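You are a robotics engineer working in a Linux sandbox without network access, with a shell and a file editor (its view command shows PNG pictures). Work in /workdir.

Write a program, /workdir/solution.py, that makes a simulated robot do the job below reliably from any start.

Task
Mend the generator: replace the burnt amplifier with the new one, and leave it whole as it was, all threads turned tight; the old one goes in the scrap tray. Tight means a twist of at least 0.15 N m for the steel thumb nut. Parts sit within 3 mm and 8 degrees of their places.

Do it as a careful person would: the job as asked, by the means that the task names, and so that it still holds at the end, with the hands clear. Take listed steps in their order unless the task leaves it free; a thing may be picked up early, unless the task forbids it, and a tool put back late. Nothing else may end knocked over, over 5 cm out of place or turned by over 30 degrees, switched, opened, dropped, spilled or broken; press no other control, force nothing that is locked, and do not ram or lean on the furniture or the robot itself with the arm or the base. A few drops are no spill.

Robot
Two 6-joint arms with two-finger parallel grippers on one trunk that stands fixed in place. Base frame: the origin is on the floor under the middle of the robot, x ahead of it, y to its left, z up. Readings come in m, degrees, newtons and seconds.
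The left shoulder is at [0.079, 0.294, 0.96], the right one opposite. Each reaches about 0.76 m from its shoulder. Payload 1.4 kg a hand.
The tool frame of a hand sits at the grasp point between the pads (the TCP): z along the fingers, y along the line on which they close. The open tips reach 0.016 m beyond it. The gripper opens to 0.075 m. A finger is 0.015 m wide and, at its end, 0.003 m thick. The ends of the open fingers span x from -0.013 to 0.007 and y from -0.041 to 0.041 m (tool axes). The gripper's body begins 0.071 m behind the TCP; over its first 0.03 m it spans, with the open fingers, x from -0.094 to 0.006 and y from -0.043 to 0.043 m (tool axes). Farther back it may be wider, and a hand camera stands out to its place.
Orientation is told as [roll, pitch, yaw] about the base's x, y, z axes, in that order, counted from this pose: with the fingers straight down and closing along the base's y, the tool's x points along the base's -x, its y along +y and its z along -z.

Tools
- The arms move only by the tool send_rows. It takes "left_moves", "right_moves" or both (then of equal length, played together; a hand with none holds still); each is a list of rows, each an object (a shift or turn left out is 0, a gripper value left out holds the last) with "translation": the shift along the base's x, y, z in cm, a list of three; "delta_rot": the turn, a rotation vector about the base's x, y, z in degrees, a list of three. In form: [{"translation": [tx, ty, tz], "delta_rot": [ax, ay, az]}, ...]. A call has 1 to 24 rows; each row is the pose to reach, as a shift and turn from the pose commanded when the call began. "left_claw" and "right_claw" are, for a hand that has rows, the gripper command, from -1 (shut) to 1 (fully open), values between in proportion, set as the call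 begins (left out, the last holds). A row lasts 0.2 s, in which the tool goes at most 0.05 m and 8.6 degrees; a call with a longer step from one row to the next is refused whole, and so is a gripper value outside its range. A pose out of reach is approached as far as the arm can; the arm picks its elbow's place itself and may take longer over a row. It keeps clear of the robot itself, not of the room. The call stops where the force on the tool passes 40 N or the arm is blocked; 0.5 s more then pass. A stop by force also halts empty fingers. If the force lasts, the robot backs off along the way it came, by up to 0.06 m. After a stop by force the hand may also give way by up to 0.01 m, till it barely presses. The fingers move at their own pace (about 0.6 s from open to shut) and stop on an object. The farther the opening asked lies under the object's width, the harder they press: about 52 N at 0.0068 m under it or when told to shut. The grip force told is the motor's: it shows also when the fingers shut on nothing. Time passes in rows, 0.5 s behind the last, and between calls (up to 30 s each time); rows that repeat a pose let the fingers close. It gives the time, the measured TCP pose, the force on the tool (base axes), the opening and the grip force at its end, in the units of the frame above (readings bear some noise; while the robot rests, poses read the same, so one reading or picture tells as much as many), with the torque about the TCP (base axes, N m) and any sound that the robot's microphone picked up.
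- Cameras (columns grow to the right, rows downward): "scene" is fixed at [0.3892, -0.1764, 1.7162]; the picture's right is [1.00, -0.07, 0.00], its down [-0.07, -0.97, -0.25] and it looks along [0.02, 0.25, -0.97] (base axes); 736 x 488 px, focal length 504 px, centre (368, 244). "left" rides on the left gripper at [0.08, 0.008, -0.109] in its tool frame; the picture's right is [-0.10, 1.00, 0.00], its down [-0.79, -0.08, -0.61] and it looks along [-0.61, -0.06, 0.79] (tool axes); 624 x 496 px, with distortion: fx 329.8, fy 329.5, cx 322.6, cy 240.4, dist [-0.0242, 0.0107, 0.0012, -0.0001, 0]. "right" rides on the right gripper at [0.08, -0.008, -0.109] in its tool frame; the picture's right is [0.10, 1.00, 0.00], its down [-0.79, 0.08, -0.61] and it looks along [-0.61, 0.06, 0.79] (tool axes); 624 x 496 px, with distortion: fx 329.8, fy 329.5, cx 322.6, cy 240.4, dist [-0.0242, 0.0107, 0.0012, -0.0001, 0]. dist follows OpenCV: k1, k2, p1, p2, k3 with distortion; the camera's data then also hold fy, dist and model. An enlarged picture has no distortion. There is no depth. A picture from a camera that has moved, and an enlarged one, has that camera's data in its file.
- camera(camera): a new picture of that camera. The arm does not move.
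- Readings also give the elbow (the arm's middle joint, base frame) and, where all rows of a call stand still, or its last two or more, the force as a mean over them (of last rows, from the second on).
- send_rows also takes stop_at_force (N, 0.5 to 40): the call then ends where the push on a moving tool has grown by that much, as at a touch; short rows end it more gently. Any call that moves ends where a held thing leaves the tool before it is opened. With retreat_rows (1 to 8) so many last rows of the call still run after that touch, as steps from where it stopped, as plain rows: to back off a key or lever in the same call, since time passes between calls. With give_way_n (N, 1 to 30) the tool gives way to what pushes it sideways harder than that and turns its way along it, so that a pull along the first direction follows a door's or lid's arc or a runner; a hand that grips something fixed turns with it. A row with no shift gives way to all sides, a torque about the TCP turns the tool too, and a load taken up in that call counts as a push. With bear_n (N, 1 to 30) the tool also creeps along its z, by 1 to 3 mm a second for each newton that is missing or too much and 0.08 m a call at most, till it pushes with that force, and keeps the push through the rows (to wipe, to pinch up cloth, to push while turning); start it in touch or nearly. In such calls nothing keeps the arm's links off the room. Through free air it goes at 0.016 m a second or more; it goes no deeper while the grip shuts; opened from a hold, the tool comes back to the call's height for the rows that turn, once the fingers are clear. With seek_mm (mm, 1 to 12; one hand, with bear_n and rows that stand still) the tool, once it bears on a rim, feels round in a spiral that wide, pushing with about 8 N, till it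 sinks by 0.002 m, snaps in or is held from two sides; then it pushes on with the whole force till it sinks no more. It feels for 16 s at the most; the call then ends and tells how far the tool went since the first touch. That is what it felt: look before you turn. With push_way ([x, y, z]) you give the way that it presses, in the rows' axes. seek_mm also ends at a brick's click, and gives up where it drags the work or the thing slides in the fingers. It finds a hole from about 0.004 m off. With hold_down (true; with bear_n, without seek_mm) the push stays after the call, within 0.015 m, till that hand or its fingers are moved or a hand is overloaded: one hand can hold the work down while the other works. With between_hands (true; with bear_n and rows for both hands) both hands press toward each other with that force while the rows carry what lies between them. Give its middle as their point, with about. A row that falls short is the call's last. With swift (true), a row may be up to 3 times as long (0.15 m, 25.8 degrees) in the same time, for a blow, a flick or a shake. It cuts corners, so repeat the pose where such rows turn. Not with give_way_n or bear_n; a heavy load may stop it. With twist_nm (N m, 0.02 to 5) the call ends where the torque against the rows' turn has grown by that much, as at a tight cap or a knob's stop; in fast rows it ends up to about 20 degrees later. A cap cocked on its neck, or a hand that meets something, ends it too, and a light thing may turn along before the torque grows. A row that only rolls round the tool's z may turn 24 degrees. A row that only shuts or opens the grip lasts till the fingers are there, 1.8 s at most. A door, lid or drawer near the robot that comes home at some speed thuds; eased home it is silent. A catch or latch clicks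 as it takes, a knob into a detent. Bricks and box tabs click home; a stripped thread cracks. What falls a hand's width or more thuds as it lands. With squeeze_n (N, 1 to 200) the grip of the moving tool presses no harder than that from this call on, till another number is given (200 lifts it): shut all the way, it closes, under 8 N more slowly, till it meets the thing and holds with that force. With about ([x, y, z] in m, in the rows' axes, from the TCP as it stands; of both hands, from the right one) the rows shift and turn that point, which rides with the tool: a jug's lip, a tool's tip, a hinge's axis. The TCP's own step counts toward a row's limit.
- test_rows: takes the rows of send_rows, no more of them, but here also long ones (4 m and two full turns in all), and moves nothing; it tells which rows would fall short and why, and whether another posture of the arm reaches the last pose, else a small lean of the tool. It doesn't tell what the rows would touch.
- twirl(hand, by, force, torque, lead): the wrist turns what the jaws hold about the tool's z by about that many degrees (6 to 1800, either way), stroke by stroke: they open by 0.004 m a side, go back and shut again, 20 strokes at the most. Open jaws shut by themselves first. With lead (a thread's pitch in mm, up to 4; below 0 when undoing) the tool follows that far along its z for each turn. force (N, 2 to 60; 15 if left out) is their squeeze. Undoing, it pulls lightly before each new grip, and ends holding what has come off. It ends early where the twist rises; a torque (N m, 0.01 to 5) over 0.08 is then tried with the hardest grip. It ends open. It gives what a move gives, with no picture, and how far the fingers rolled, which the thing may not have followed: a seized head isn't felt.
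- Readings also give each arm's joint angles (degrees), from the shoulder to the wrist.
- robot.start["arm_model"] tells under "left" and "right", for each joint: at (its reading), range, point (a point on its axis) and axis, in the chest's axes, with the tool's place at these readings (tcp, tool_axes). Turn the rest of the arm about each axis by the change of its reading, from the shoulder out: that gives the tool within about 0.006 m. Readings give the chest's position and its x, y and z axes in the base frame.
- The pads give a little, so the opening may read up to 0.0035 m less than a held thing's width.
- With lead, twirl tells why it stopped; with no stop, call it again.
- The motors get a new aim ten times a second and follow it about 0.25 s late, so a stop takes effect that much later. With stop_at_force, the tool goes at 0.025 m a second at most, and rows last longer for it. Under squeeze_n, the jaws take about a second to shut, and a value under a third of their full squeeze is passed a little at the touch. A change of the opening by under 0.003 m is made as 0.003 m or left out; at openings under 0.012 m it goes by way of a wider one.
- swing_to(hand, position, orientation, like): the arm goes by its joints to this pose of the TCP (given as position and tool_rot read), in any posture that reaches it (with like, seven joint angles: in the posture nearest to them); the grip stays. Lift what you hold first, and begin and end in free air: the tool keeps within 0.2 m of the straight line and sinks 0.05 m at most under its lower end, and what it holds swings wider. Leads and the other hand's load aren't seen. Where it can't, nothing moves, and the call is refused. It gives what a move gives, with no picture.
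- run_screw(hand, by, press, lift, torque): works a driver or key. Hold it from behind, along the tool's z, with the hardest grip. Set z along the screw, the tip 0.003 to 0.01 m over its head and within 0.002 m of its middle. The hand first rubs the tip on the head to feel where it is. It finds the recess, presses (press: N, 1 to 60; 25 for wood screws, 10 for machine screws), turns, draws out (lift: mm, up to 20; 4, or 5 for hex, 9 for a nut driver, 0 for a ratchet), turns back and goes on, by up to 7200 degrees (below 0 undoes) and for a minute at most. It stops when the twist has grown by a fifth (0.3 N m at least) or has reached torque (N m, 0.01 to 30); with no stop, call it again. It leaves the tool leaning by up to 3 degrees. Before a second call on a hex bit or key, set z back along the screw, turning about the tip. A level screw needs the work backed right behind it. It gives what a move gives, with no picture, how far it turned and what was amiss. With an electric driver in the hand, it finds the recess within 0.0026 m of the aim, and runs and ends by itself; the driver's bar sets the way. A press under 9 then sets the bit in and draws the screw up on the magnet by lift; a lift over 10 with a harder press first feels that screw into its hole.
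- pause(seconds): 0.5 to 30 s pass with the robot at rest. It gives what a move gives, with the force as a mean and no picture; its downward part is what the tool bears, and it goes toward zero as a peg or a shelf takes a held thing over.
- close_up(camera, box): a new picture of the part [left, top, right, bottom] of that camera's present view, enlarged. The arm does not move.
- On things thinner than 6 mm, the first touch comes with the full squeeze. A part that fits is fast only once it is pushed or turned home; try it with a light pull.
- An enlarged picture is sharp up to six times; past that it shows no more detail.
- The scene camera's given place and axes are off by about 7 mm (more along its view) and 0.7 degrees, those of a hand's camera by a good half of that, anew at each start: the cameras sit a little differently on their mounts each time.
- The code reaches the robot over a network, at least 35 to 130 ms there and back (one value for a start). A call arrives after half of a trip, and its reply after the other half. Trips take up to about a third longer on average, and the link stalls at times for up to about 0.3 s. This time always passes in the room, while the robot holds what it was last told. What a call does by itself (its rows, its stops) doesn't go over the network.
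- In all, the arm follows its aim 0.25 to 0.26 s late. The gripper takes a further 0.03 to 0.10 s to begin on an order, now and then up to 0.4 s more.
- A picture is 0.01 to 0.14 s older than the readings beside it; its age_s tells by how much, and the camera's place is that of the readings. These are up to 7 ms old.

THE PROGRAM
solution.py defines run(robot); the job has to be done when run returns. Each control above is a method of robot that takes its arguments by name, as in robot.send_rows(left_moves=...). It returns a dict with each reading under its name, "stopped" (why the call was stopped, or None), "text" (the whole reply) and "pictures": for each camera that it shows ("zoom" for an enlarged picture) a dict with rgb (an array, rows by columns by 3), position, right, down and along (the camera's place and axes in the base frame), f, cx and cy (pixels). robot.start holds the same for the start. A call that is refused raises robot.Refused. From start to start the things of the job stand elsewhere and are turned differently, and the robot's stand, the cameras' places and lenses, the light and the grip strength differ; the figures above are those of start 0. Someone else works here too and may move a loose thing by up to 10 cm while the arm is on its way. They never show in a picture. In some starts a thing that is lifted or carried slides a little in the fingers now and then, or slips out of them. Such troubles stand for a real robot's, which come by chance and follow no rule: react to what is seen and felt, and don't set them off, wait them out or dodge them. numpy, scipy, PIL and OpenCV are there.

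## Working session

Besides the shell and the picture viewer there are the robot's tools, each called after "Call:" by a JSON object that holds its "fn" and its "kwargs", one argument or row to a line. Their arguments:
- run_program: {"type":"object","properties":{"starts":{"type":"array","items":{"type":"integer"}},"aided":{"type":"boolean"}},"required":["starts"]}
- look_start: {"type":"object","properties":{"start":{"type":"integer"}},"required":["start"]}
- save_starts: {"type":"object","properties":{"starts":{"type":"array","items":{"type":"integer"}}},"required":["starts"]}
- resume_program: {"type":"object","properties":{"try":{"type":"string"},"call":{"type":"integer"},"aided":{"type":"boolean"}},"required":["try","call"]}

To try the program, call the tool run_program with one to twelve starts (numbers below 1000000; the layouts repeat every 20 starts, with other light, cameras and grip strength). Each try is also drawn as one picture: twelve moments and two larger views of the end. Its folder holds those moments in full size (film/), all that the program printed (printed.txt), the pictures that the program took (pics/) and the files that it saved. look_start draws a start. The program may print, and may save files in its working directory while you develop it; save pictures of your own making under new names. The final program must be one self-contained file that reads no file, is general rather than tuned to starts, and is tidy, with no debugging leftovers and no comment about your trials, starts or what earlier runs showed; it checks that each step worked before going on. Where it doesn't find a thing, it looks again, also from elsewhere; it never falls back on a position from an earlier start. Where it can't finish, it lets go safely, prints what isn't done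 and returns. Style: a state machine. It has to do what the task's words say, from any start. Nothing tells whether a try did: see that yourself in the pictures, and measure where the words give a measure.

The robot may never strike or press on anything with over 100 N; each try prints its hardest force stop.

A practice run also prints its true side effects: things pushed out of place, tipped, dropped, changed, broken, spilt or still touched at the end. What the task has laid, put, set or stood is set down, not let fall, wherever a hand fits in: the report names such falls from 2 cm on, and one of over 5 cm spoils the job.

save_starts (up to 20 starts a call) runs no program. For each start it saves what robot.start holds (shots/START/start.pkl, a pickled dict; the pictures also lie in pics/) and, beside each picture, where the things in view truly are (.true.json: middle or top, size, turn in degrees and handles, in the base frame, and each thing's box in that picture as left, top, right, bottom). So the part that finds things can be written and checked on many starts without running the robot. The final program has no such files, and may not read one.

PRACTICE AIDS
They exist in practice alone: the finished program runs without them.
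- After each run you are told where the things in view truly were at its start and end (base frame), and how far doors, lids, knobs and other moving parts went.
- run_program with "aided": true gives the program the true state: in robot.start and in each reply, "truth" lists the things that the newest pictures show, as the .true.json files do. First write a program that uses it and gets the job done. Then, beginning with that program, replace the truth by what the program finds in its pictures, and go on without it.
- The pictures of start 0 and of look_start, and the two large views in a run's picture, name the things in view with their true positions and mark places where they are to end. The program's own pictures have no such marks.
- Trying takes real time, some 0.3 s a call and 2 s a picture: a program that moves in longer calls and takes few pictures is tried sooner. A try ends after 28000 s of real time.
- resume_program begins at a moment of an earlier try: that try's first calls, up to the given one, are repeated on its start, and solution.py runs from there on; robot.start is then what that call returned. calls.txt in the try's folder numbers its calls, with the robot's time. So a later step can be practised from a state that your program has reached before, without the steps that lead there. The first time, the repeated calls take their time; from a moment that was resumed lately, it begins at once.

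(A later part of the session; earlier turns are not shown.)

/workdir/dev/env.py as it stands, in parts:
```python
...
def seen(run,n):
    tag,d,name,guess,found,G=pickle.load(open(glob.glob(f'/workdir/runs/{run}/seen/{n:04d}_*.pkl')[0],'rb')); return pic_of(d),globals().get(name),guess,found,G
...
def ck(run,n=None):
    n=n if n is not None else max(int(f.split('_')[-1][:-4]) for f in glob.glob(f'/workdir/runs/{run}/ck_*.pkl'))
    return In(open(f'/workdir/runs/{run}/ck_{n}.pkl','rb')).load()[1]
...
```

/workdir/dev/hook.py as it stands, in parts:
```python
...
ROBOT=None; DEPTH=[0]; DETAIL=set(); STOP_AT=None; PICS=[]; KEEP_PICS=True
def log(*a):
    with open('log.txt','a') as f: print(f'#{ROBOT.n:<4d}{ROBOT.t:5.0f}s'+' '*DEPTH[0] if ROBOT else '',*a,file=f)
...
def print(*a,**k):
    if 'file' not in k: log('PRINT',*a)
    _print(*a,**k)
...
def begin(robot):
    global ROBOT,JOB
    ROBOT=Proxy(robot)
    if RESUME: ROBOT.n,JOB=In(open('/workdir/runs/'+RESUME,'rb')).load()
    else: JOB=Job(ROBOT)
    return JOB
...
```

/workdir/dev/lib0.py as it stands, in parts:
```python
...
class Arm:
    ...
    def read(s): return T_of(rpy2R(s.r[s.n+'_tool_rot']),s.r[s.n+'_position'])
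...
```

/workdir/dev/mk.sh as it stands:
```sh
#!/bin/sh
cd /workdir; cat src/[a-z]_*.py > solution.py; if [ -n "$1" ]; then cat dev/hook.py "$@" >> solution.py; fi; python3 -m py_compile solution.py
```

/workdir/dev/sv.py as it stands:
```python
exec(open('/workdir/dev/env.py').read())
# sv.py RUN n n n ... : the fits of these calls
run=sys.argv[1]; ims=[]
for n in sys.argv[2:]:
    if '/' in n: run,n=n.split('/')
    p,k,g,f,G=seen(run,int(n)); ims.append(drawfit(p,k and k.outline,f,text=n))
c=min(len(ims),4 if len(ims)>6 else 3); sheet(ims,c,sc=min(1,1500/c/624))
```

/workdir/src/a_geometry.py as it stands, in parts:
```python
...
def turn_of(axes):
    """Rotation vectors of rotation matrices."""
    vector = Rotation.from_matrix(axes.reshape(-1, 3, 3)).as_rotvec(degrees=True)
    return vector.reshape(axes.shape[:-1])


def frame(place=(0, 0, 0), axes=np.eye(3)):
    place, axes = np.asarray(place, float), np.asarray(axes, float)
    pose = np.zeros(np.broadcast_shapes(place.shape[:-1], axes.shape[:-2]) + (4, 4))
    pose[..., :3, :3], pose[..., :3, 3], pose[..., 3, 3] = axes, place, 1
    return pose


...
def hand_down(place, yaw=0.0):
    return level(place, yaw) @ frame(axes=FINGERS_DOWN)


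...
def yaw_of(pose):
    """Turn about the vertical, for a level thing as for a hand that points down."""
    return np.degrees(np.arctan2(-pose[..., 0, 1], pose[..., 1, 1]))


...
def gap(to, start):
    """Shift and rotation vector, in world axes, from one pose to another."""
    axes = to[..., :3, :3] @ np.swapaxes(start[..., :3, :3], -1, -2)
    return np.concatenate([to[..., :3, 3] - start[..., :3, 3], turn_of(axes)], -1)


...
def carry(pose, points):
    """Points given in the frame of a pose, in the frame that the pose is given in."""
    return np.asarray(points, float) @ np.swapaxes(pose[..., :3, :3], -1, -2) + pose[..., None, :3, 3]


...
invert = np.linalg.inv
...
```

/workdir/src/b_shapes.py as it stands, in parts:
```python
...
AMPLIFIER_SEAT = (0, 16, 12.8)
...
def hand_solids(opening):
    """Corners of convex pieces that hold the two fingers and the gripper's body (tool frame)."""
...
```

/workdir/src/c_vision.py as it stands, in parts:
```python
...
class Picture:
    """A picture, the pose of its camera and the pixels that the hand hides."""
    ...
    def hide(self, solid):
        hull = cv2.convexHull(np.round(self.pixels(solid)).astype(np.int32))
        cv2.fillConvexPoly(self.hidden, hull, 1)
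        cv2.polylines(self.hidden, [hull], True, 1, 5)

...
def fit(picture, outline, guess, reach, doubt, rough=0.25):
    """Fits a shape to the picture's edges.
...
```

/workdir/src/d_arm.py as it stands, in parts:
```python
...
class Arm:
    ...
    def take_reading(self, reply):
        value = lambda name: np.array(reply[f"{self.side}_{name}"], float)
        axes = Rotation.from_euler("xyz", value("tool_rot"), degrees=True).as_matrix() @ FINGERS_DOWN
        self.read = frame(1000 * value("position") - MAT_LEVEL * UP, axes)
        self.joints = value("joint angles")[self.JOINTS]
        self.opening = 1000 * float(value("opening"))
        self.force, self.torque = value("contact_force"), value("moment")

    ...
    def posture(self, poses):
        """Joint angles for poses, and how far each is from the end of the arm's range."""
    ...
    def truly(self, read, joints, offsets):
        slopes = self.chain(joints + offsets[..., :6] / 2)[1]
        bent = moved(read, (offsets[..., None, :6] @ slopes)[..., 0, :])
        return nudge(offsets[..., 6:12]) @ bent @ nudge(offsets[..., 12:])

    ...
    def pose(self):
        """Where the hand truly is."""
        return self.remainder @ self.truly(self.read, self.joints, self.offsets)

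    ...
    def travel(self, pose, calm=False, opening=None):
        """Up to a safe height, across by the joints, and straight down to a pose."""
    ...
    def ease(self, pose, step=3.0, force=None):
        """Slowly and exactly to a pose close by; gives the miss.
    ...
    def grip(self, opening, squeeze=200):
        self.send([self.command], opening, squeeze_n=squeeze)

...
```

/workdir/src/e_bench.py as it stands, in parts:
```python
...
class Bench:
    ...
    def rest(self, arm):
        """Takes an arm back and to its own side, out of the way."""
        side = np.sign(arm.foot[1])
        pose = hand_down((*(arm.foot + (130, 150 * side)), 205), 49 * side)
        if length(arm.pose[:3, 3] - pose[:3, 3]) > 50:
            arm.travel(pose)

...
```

View /workdir/view/m.png

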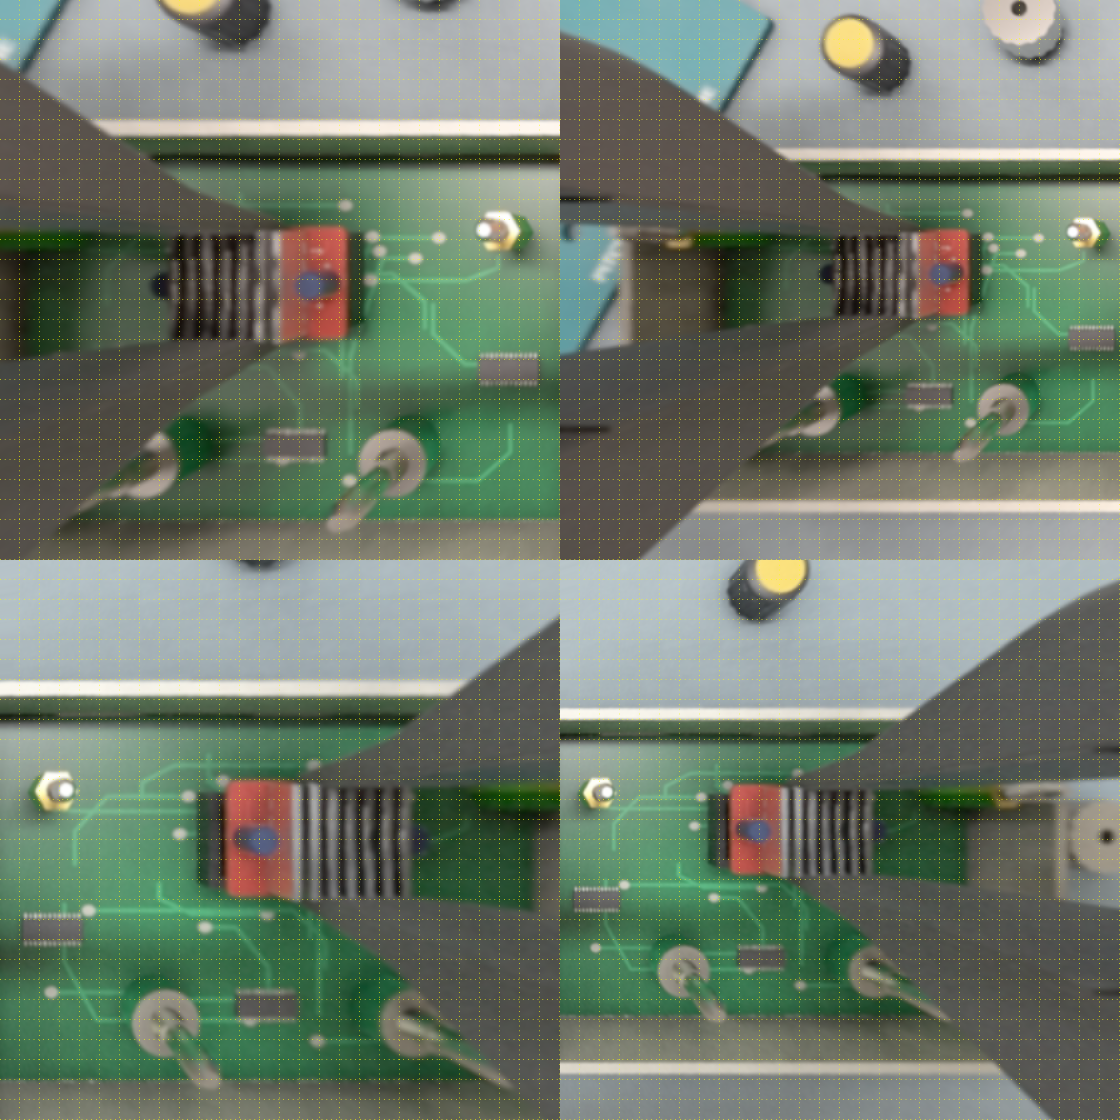

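```bash
cd /workdir && cat > /tmp/a.py <<'E'
exec(open('/workdir/dev/env.py').read())
import json
def load(f):
    d=json.load(open(f[:-4]+'.json')); d['rgb']=cv2.imread(f)[...,::-1]; return Picture(d)
for run,side,lo,hi in (('029_start42',1,262,420),):
  J=ck(run); b=J.bench; a=b.arms[side]; G=b.generator.pose; o=[]
  for f in sorted(glob.glob(f'runs/{run}/pics/*_{a.side}.png')):
    n=int(os.path.basename(f).split('_')[0])
    if not lo<=n<=hi: continue
    p=load(f); read=p.pose@invert(a.nominal_mount); j=a.posture(read)[0]; T=a.truly(read,j,a.offsets); p.pose=T@a.mount_error@a.nominal_mount
    for s in hand_solids(23): p.hide(carry(T,s))
    base=fit(p,case_outline,G,5,[5,5,5,5,5,5])
    am=fit(p,amplifier_outline,T@hand_down((0,0,0)).T@frame((0,0,-27.3)),1.5,[2,2,2,1,1,1])
    q=(invert(base.pose)@am.pose)[:3,3]-AMPLIFIER_SEAT
    if base.good and am.good and q[2]<7.3: o.append(f'{n} case{q} hand{(invert(T)@am.pose)[:3,3]}')
  print(*[' | '.join(o[i:i+3]) for i in range(0,len(o),3)],sep='\n')
E
python3 /tmp/a.py
```

```text
262 case[ 0.6 -1.4  6.8] hand[-0.2  0.  27.2] | 264 case[ 0.6 -1.4  6.8] hand[-0.2  0.  27.2] | 270 case[ 0.9 -2.8  6.8] hand[-0.2  0.  27.3]
275 case[ 0.6 -1.2  6.9] hand[-0.2  0.1 27.3] | 277 case[ 0.6 -1.1  6.8] hand[-0.2  0.  27.2] | 279 case[ 0.6 -1.   6.8] hand[-0.2  0.  27.3]
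281 case[ 0.6 -1.   6.9] hand[-0.2  0.  27.2] | 292 case[ 0.5 -2.8  6.7] hand[-0.3  0.1 27.4] | 294 case[ 0.5 -2.9  6.7] hand[-0.3  0.1 27.4]
296 case[ 0.5 -2.8  6.7] hand[-0.3  0.  27.3] | 298 case[ 0.5 -2.8  6.7] hand[-0.2  0.  27.3] | 309 case[ 0.6 -0.2  5.4] hand[-0.2  0.1 27.2]
311 case[ 0.6 -0.1  5.1] hand[-0.1  0.  27.1] | 313 case[ 0.7 -0.1  5.2] hand[-0.1  0.1 27.1] | 315 case[0.7 0.1 5.1] hand[-0.1  0.1 27.1]
325 case[ 0.6 -0.1  5.2] hand[-0.2  0.1 27.1] | 327 case[ 0.6 -0.   5. ] hand[-0.2  0.1 27.2] | 330 case[0.6 0.  5.1] hand[-0.2  0.1 27.2]
332 case[0.6 0.1 5. ] hand[-0.2  0.1 27.2] | 342 case[ 0.6 -0.3  5.3] hand[-0.1  0.1 27.1] | 344 case[ 0.7 -0.2  5.4] hand[-0.1  0.1 27. ]
346 case[ 0.7 -0.2  5.4] hand[-0.1  0.1 27. ] | 348 case[ 0.6 -0.2  5.3] hand[-0.2  0.1 27.1] | 377 case[ 0.1 -1.4  6.6] hand[ 0.   0.1 26.3]
379 case[ 0.1 -1.4  6.6] hand[ 0.1  0.1 26.2] | 381 case[ 0.1 -1.3  6.5] hand[ 0.1  0.1 26.2] | 383 case[ 0.2 -1.2  6.5] hand[ 0.1  0.1 26.1]
394 case[ 0.1 -1.6  6.5] hand[ 0.   0.2 26.3] | 396 case[ 0.2 -1.5  6.6] hand[ 0.2  0.1 26.1] | 398 case[ 0.2 -1.5  6.4] hand[ 0.1  0.1 26.2]
400 case[ 0.2 -1.4  6.5] hand[ 0.1  0.1 26.2] | 410 case[-0.4 -2.4  6.6] hand[ 0.1  0.1 26.2] | 412 case[-0.4 -2.4  6.6] hand[ 0.1  0.1 26.2]
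414 case[-0.5 -2.5  6.4] hand[ 0.   0.1 26.3] | 416 case[-0.4 -2.5  6.4] hand[ 0.1  0.1 26.2]
```

```bash
cd /workdir && ls runs/029_start42/ck_*; cat > /tmp/a.py <<'E'
exec(open('/workdir/dev/env.py').read())
import json
np.set_printoptions(precision=2)
def load(f):
    d=json.load(open(f[:-4]+'.json')); d['rgb']=cv2.imread(f)[...,::-1]; return Picture(d)
run='029_start42'
for n in sorted(int(f.split('_')[-1][:-4]) for f in glob.glob(f'/workdir/runs/{run}/ck_*.pkl'))[-5:]:
    J=ck(run,n); b=J.bench; a=b.arms[1]; G=b.generator.pose
    print(n,J.state,'G',G[:3,3],yaw_of(G),'offs',a.offsets,'rem',gap(a.remainder@a.pose,a.pose), 'grip',None if b.new.grip is None else b.new.grip[:3,3])
for n in (258,274):
    p,k,g,f,G=seen(run,n); print(n,'amp in G by zoom',(invert(G)@f)[:3,3]-AMPLIFIER_SEAT, 'cam',(invert(G)@p.pose)[:3,3])
E
python3 /tmp/a.py; ls runs/029_start42/pics | sed -n '/^\(30\|31\|32\)[0-9]_.*png/p' | tr '\n' ' '; python3 dev/sv.py 029_start42 258 274
```

```text
runs/029_start42/ck_0.pkl
runs/029_start42/ck_107.pkl
runs/029_start42/ck_160.pkl
runs/029_start42/ck_172.pkl
runs/029_start42/ck_197.pkl
runs/029_start42/ck_304.pkl
runs/029_start42/ck_309.pkl
runs/029_start42/ck_35.pkl
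runs/029_start42/ck_417.pkl
runs/029_start42/ck_422.pkl
runs/029_start42/ck_529.pkl
runs/029_start42/ck_534.pkl
runs/029_start42/ck_57.pkl
runs/029_start42/ck_648.pkl
417 State.FIT_AMPLIFIER G [326.67  89.08  -0.  ] -45.3180831375664 offs [ 0.05  0.33 -0.15  0.6   0.56  0.08 -4.88  0.59 -4.43 -0.23 -0.51  0.19  1.58 -1.04  0.69 -0.22  0.02  0.08] rem [ 0.34 -0.31  0.11 -0.1  -0.05 -0.08] grip [ 0.12 -0.01 25.92]
422 State.FIT_AMPLIFIER G [326.67  89.08  -0.  ] -45.3180831375664 offs [ 0.05  0.33 -0.15  0.6   0.56  0.08 -4.88  0.59 -4.43 -0.23 -0.51  0.19  1.58 -1.04  0.69 -0.22  0.02  0.08] rem [ 0.11 -0.52  0.55 -0.1  -0.05 -0.08] grip None
529 State.FIT_AMPLIFIER G [326.67  89.08  -0.  ] -45.3180831375664 offs [ 0.03  0.21 -0.06  0.69  0.4   0.2  -3.91 -0.01 -5.49 -0.26 -0.67  0.34  1.44 -1.08  1.06 -0.2   0.02  0.08] rem [ 0.64 -0.28  0.06 -0.08 -0.09 -0.07] grip [ 0.38  0.04 26.95]
534 State.FIT_AMPLIFIER G [326.67  89.08  -0.  ] -45.3180831375664 offs [ 0.03  0.21 -0.06  0.69  0.4   0.2  -3.91 -0.01 -5.49 -0.26 -0.67  0.34  1.44 -1.08  1.06 -0.2   0.02  0.08] rem [ 0.45 -0.47  0.55 -0.08 -0.09 -0.07] grip None
648 State.FIT_AMPLIFIER G [326.67  89.08  -0.  ] -45.3180831375664 offs [ 0.    0.11  0.07  0.75  0.3   0.22 -3.19  0.2  -5.46 -0.26 -0.77  0.38  1.34 -1.1   1.98 -0.2   0.02  0.09] rem [-0.35  0.16  0.25 -0.05 -0.11 -0.07] grip None
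258 amp in G by zoom [-2.45 -2.02 12.73] cam [ 79.12  24.29 160.25]
274 amp in G by zoom [-0.07 -2.43 13.92] cam [ 81.47  24.61 161.44]
300_right.png 301_zoom.png 303_right.png 305_right.png 309_right.png 311_right.png 313_right.png 315_right.png 317_right.png 318_zoom.png 320_right.png 322_right.png 325_right.png 327_right.png 
```

View /workdir/view/m.png

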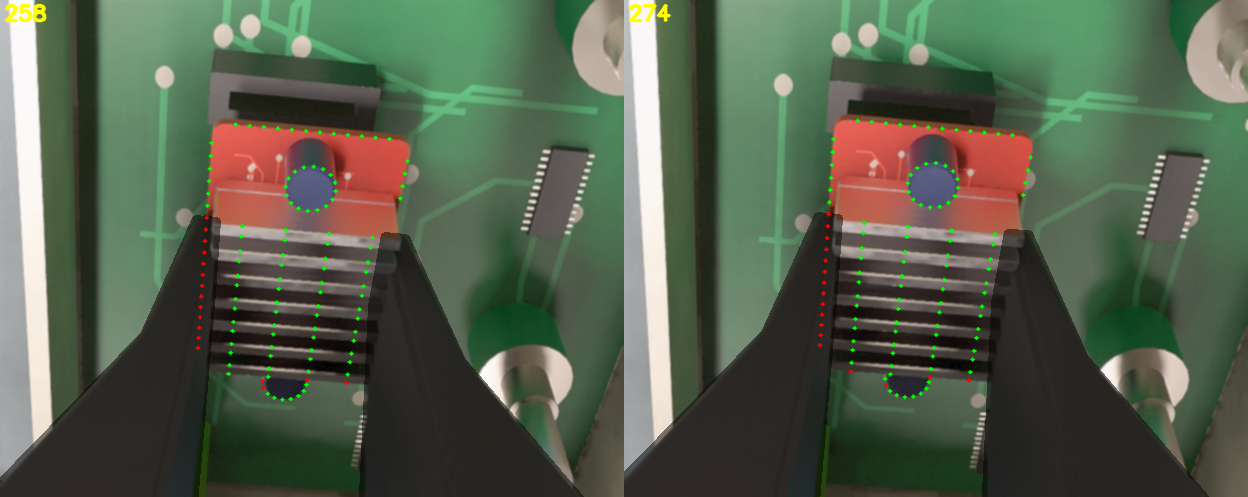

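```bash
cd /workdir && cat > /tmp/a.py <<'E'
exec(open('/workdir/dev/env.py').read())
np.set_printoptions(precision=2)
for s in range(40,52):
    J=ck(f'029_start{s}'); print(s,*[f"{a.nominal_mount[:3,3]} {turn_of(a.nominal_mount[:3,:3])}" for a in J.bench.arms])
E
python3 /tmp/a.py; grep -h "surprise" runs/029_start42/log.txt | cut -c1-100 | head -20
```

```text
40 [  79.94    7.47 -109.24] [-28.48 -31.23  91.71] [  79.44   -7.67 -108.93] [-30.61 -27.63  81.  ]
41 [  80.12    7.64 -109.54] [-28.45 -31.33  91.79] [  79.86   -8.41 -109.02] [-30.59 -27.69  81.14]
42 [  80.2     7.92 -109.83] [-28.29 -31.3   91.89] [  80.22   -8.87 -108.44] [-30.51 -27.65  81.18]
43 [  80.25    7.79 -109.49] [-28.46 -31.34  91.68] [  80.27   -8.45 -108.58] [-30.57 -27.71  80.96]
44 [  80.12    7.49 -109.55] [-28.39 -31.42  91.7 ] [  79.31   -7.88 -108.5 ] [-30.49 -27.8   81.06]
45 [  80.47    8.19 -109.79] [-28.38 -31.51  91.69] [  80.75   -7.99 -108.69] [-30.6  -27.84  81.06]
46 [  80.34    7.34 -109.46] [-28.42 -31.36  91.73] [  79.43   -8.11 -108.81] [-30.53 -27.7   81.1 ]
47 [  80.2     8.08 -109.39] [-28.48 -31.43  91.83] [  80.63   -7.57 -108.72] [-30.6  -27.79  81.17]
48 [  80.17    7.59 -109.47] [-28.47 -31.49  91.75] [  79.68   -7.77 -108.75] [-30.65 -27.8   81.06]
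49 [  80.02    7.71 -109.29] [-28.48 -31.33  91.77] [  80.02   -8.39 -108.55] [-30.59 -27.66  81.09]
50 [  79.94    7.72 -109.31] [-28.43 -31.42  91.84] [  79.54   -7.72 -108.67] [-30.58 -27.75  81.2 ]
51 [  80.11    8.14 -109.6 ] [-28.35 -31.3   91.69] [  80.42   -7.07 -109.04] [-30.49 -27.7   81.06]
#12     20s sight r surprise [-7.8 -2.  -3.4 -1.  -0.2 -0.6] 
#14     23s sight r surprise [ 1.5  0.6 -1.8 -0.  -0.  -0.3] 
#16     27s sight r surprise [-2.7  0.9  1.1  0.2 -0.3  0.4] 
#19     36s sight l surprise [-8.8 -1.6  0.3  0.8 -2.2 -0. ] 
#21     39s sight l surprise [-0.3 -1.   0.6 -0.1  0.1 -0.3] 
#23     44s sight l surprise [ 0.   0.1 -0.5  0.2 -0.3  0.4] 
#322   657s   sight r surprise [-2.1  1.4 -0.8  0.2  0.2  0.2] hand[-1.9 12.6 52.9] y-180 l1 F[-4.2 
```

```bash
cd /workdir && cat > dev/z3.py <<'E'
np.set_printoptions(precision=2)
def run(robot):
    J=begin(robot); b=J.bench; b.rest(b.arms[0]); a=b.arms[1]
    def both(tag):
        r1=a.read.copy(); keys=list(ROBOT.last['pictures'])
        rep=ROBOT.camera(camera='right'); a.take_reading(rep); P=Picture(rep['pictures']['right']).pose
        m1,m2=invert(r1)@P,invert(a.read)@P
        log(tag,keys,'send',m1[:3,3],turn_of(m1[:3,:3]),'cam',m2[:3,3],turn_of(m2[:3,:3]))
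    log('start',a.nominal_mount[:3,3],turn_of(a.nominal_mount[:3,:3]))
    for yaw in (45,135):
        T=hand_down((330,60,120),yaw); a.travel(T,True); both('travel')
        for k in range(6):
            a.ease(frame((k%2,k%3,-2*k))@T); both('ease')
E
dev/mk.sh dev/z3.py
```

```text
(no output)
```

Call:
{"fn": "run_program", "kwargs": {
  "starts": [42]
}}

```text
start 42: the program crashed; ended at 7 s after 3 calls; force stops 0; side effects: none; picture: runs/030_start42/film.png
truly, at the start (base frame, m): generator cover middle [0.336, 0.088, 0.79], turned -45.0 degrees; amplifier middle [0.431, -0.111, 0.756], turned 12.0 degrees; steel thumb nut middle [0.315, 0.149, 0.792], turned -45.0 degrees; steel thumb nut middle [0.397, 0.067, 0.792], turned -45.0 degrees; ribbed knob middle [0.295, 0.09, 0.794], turned -45.0 degrees; ribbed knob middle [0.337, 0.047, 0.794], turned -45.0 degrees; scrap tray top [0.488, 0.024, 0.75], turned 19.0 degrees; generator leaflet middle [0.487, 0.379, 0.873], turned -43.0 degrees; generator case middle [0.336, 0.088, 0.771], turned -45.0 degrees; repair work board middle [0.35, 0.103, 0.747], turned -45.0 degrees; scrap tray middle [0.488, 0.024, 0.758], turned -161.0 degrees; folded club t-shirt middle [0.161, 0.567, 0.771], turned -44.0 degrees; folded club t-shirt middle [0.164, 0.576, 0.75], turned -46.0 degrees
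truly, at the end (base frame, m): generator cover middle [0.336, 0.088, 0.79], turned -45.0 degrees; amplifier middle [0.431, -0.111, 0.756], turned 12.0 degrees; steel thumb nut middle [0.315, 0.149, 0.792], turned -45.0 degrees; steel thumb nut middle [0.397, 0.067, 0.792], turned -45.0 degrees; ribbed knob middle [0.295, 0.09, 0.794], turned -45.0 degrees; ribbed knob middle [0.337, 0.047, 0.794], turned -45.0 degrees; scrap tray top [0.488, 0.024, 0.75], turned 19.0 degrees; generator case middle [0.336, 0.088, 0.771], turned -45.0 degrees; repair work board middle [0.35, 0.103, 0.747], turned -45.0 degrees; scrap tray middle [0.488, 0.024, 0.758], turned -161.0 degrees; folded club t-shirt middle [0.161, 0.567, 0.771], turned -44.0 degrees; folded club t-shirt middle [0.164, 0.576, 0.75], turned -46.0 degrees; generator leaflet middle [0.487, 0.379, 0.873], turned -43.0 degrees
Traceback (most recent call last):
  File "solution.py", line 1750, in run
    T=hand_down((330,60,120),yaw); a.travel(T,True); both('travel')
                                                     ~~~~^^^^^^^^^^
  File "solution.py", line 1745, in both
    rep=ROBOT.camera(camera='right'); a.take_reading(rep); P=Picture(rep['pictures']['right']).pose
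                                      ~~~~~~~~~~~~~~^^^^^
  File "solution.py", line 463, in take_reading
    axes = Rotation.from_euler("xyz", value("tool_rot"), degrees=True).as_matrix() @ FINGERS_DOWN
                                      ~~~~~^^^^^^^^^^^^
  File "solution.py", line 462, in <lambda>
    value = lambda name: np.array(reply[f"{self.side}_{name}"], float)
                                  ~~~~~^^^^^^^^^^^^^^^^^^^^^^^
KeyError: 'right_tool_rot'
```

```bash
cd /workdir && cut -c1-200 runs/030_start42/log.txt
```

```text
#1       3s start [  80.22   -8.87 -108.44] [-30.51 -27.65  81.18]
```

```bash
cd /workdir && ls && wc -l src/*.py dev/*.py && cat dev/mk.sh && cat dev/hook.py dev/y1.py
```

```text
__pycache__
dev
old
pics
runs
shots
solution.py
src
start0
view
   116 src/a_geometry.py
   159 src/b_shapes.py
   145 src/c_vision.py
   254 src/d_arm.py
   287 src/e_bench.py
   162 src/f_plan.py
   312 src/g_hands.py
   159 src/h_job.py
    39 dev/base.py
    40 dev/c1.py
    40 dev/c2.py
    39 dev/c3.py
    46 dev/c4.py
    16 dev/c5.py
    17 dev/e1.py
    23 dev/e10.py
    17 dev/e2.py
    17 dev/e3.py
    12 dev/e4.py
    22 dev/e5.py
    30 dev/e6.py
    23 dev/e7.py
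    41 dev/e8.py
    37 dev/e9.py
    38 dev/env.py
    22 dev/f1.py
    15 dev/f2.py
    42 dev/f3.py
    20 dev/g1.py
    18 dev/g2.py
    18 dev/g3.py
    17 dev/g4.py
   145 dev/hook.py
    14 dev/lay.py
   240 dev/lib0.py
    11 dev/mont.py
     9 dev/sub.py
     7 dev/sv.py
    12 dev/t1.py
    18 dev/t2.py
    15 dev/t3.py
    29 dev/t4.py
     9 dev/t5.py
    25 dev/t_plan.py
     8 dev/v1.py
    77 dev/vis.py
    30 dev/x1.py
    64 dev/x2.py
    39 dev/x3.py
    82 dev/x5.py
     2 dev/y1.py
    41 dev/y2.py
    23 dev/y3.py
    19 dev/y4.py
    14 dev/y5.py
    20 dev/z1.py
    23 dev/z2.py
    13 dev/z3.py
  3232 total
#!/bin/sh
cd /workdir; cat src/[a-z]_*.py > solution.py; if [ -n "$1" ]; then cat dev/hook.py "$@" >> solution.py; fi; python3 -m py_compile solution.py


# ===================== development harness (not part of the solution) =====================
import pickle, os, sys, time, traceback, glob, io
np.set_printoptions(precision=1,suppress=True,linewidth=220)
ROBOT=None; DEPTH=[0]; DETAIL=set(); STOP_AT=None; PICS=[]; KEEP_PICS=True
def log(*a):
    with open('log.txt','a') as f: print(f'#{ROBOT.n:<4d}{ROBOT.t:5.0f}s'+' '*DEPTH[0] if ROBOT else '',*a,file=f)
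class Proxy:
    def __init__(s,robot,n=0):
        s._r=robot; s.start=robot.start; s.Refused=robot.Refused; s.n=n; s.t=0; s.truth={}; s.last=None
    def __getattr__(s,k):
        if k.startswith('_'): raise AttributeError(k)
        f=getattr(s._r,k)
        def g(**kw):
            r=f(**kw); s.n+=1; s.t=r.get('time',s.t); s.last=r
            if r.get('truth'):
                s.truth={}
                for t in r['truth']:
                    if 'centre' in t: s.truth.setdefault(t['name'],[]).append(t)
            if k=='send_rows':
                x=[l for l in r['text'].split('\n') if 'out of reach' in l or not l.startswith(('left','right','time','chest','stops so far')) and l.strip()]
                if x: log('!!',' | '.join(x)[:200])
            return r
        return g
def six(T,ref=np.eye(4)): return gap(invert(ref)@T,np.eye(4))
def G(): return JOB.bench.generator.pose if JOB.bench.generator.pose is not None else np.eye(4)
def where(arm):
    T=invert(G())@arm.pose; t=arm.held
    s=f"hand{T[:3,3]} y{yaw_of(T):.0f} l{lean_of(T):.0f} F{arm.force} Mz{arm.torque[2]:.2f} op{arm.opening:.1f}"
    if t is not None and getattr(t,'seat',None) is not None:
        g=six(arm.pose@t.grip,JOB.bench.seat_of(t))
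        if length(g[:3])<45:
            P=invert(JOB.bench.seat_of(t))@arm.pose@t.grip; s+=f' part{g[:3]} tilt{P[:2,2]*57.3} y{yaw_of(P):.1f}'
    return s
def tru(name,ref=None):
    ref=G() if ref is None else ref
    return [(np.round(carry(invert(ref),[np.array(t['centre'])*1000-MAT_LEVEL*UP])[0]).astype(int).tolist(),round(t['yaw']-float(yaw_of(ref))),t['tilt']) for t in ROBOT.truth.get(name,[])]
def brief(x):
    if isinstance(x,Arm): return x.side[0].upper()
    if isinstance(x,(Thing,Generator)): return x.name
    if isinstance(x,np.ndarray) and x.shape==(4,4): T=invert(G())@x; return f'G{T[:3,3].round().astype(int)}y{yaw_of(T):.0f}l{lean_of(T):.0f}'
    if isinstance(x,np.ndarray) and x.size<=6: return str(x)
    if isinstance(x,tuple): return '('+','.join(brief(v) for v in x)+')'
    if isinstance(x,(bool,np.bool_,int,str,State,type(None))): return str(x)
    if isinstance(x,float): return f'{x:.1f}'
    return '.'
def wrap(cls,name,before=False,after=None):
    f=getattr(cls,name)
    def g(self,*a,**k):
        if before: log(name,*[brief(x) for x in a])
        DEPTH[0]+=before; t0=time.process_time()
        try: r=f(self,*a,**k)
        finally: DEPTH[0]-=before
        if after:
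            s=after(self,r,*a,**k)
            if s: log(name+':',s)
        return r
    setattr(cls,name,g)
for n in ('take','insert','unscrew','screw_down','shift_generator','lay','pull_out','fit_part'): wrap(Hands,n,True)
for n in ('find','inspect'): wrap(Bench,n,True)
wrap(Hands,'rescue',True)
wrap(Arm,'ease',after=lambda s,r,pose,step=3,force=None:f'miss{r} sag{s.sag} F{s.force}' if force is None and length(r)>4 else None)
wrap(Hands,'shut_on',after=lambda s,r,arm,*a,**k:None if any(f.name=='regrip' for f in traceback.extract_stack()) else where(arm))
wrap(Planner,'taking',after=lambda s,r,t,*a:f'{r[0].side} yaw{yaw_of(r[2]):.0f} lean{lean_of(r[2]):.0f}')
wrap(Bench,'measure',after=lambda s,r,look,t,guess,*a:f'{t.name} {r} m={LAST[0].matched:.2f} s={LAST[0].seen:.2f} G{six(LAST[0].pose,G())} d{(LAST[0].pose-guess)[:3,3]}')
wrap(Bench,'regard',after=lambda s,r,arm:f'{r} m={LAST[0].matched:.2f} s={LAST[0].seen:.2f} grip{arm.held.grip[:3,3]} tilt{arm.held.grip[:2,2]*57.3} moved{gap(LAST[0].pose,LAST[1])}')
TRUE={'cover':'generator cover','knob':'ribbed knob','nut':'steel thumb nut','amplifier':'amplifier'}
def rel(t):
    c=ROBOT.truth.get('generator case')
    return tru(TRUE[t.name.split()[-1]],level(np.array(c[0]['centre'])*1000*(1,1,0),c[0]['yaw'])) if c else ''
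wrap(Bench,'offset_of',after=lambda s,r,arm,t:f'{t.name} {r} m={LAST[0].matched:.2f} s={LAST[0].seen:.2f} true {rel(t)}')
wrap(Hands,'stroke',after=lambda s,r,arm,nut,by,*a,**k:f'{by:.0f} {r} rise{nut.rise:.1f} '+where(arm).split(' part')[0] if k or 'strokes' in DETAIL else None)
wrap(Arm,'send',after=lambda s,r,*a,**k:where(s) if any(f.name in DETAIL for f in traceback.extract_stack()) and not any(f.name in('take','lay') and f.name not in DETAIL for f in traceback.extract_stack()) else None)
LAST=[None,None]
_match=Bench.match
def match(self,picture,kind,guess,doubt):
    f=_match(self,picture,kind,guess,doubt); LAST[:]=f,guess
    if KEEP_PICS: keep_pic('match',picture,kind,guess,f)
    return f
Bench.match=match
def keep_pic(tag,picture,kind=None,guess=None,found=None):
    name=next((k for k,v in globals().items() if v is kind and k.isupper()),None)
    d=dict(picture.__dict__); d['image']=np.clip(d['image'].round(),0,255).astype(np.uint8)
    os.makedirs('seen',exist_ok=True); pickle.dump((tag,d,name,guess,found and found.pose,G()),open(f'seen/{ROBOT.n:04d}_{tag}.pkl','wb'))
_chart=Bench.chart
def chart(self,picture): keep_pic('chart',picture); _chart(self,picture)
Bench.chart=chart
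_learn=Arm.learn
def learn(self,seen):
    g=gap(seen,self.pose); _learn(self,seen)
    if self.looks<=3 or length(g[:3])>2.5 or length(g[3:])>1: log(f'sight {self.side[0]} surprise',g,where(self) if self.held else '')
Arm.learn=learn
class Out(pickle.Pickler):
    def persistent_id(s,o):
        if isinstance(o,Proxy): return 'ROBOT'
        if isinstance(o,State): return 'State.'+o.name
        if isinstance(o,(type,Kind)):
            return next((k for k,v in globals().items() if v is o and (isinstance(o,Kind) or o in (Job,Bench,Hands,Planner,Arm,Thing,Generator,Picture))),None)
class In(pickle.Unpickler):
    def persistent_load(s,k): return eval(k)
def checkpoint(tag):
    b=JOB.bench; saved=[(p,p.image,p.hidden) for p in [b.overview]+[a.whole_view for a in b.arms] if p is not None]
    for p,_,_ in saved: p.image=p.hidden=None
    with open(f'ck_{ROBOT.n}.pkl','wb') as f: Out(f).dump((ROBOT.n,JOB))
    for p,i,h in saved: p.image,p.hidden=i,h
    log('=====',tag)
class Halt(Exception): pass
_recover=Job.recover
def recover(self):
    checkpoint(self.state.name)
    if self.state.name==STOP_AT: raise Halt()
    _recover(self)
Job.recover=recover
for n in ('unscrew','screw_down','fit_part'):
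    def mk(n,f):
        def g(self,t):
            if not os.path.exists(f'ck_{ROBOT.n}.pkl'): checkpoint(n+' '+t.name)
            return f(self,t)
        return g
    setattr(Hands,n,mk(n,getattr(Hands,n)))
_print=print
def print(*a,**k):
    if 'file' not in k: log('PRINT',*a)
    _print(*a,**k)
RESUME=None
_free=Hands.free
def free(self,arm):
    t=arm.held; _free(self,arm)
    log('free',t.name,'fallen',t.fallen,'fitted',t.fitted,brief(t.pose))
Hands.free=free
_rescue=Hands.rescue
def rescue(self,t):
    self.bench.scene(); log('TRUTH',t.name,tru(TRUE[t.name.split()[-1]])); _rescue(self,t)
Hands.rescue=rescue
def begin(robot):
    global ROBOT,JOB
    ROBOT=Proxy(robot)
    if RESUME: ROBOT.n,JOB=In(open('/workdir/runs/'+RESUME,'rb')).load()
    else: JOB=Job(ROBOT)
    return JOB
def run(robot):
    try: begin(robot).run(); checkpoint('END')
    except Halt: pass
    except Exception: log(traceback.format_exc())
DETAIL={'insert'}
Job.ATTEMPTS=4
```

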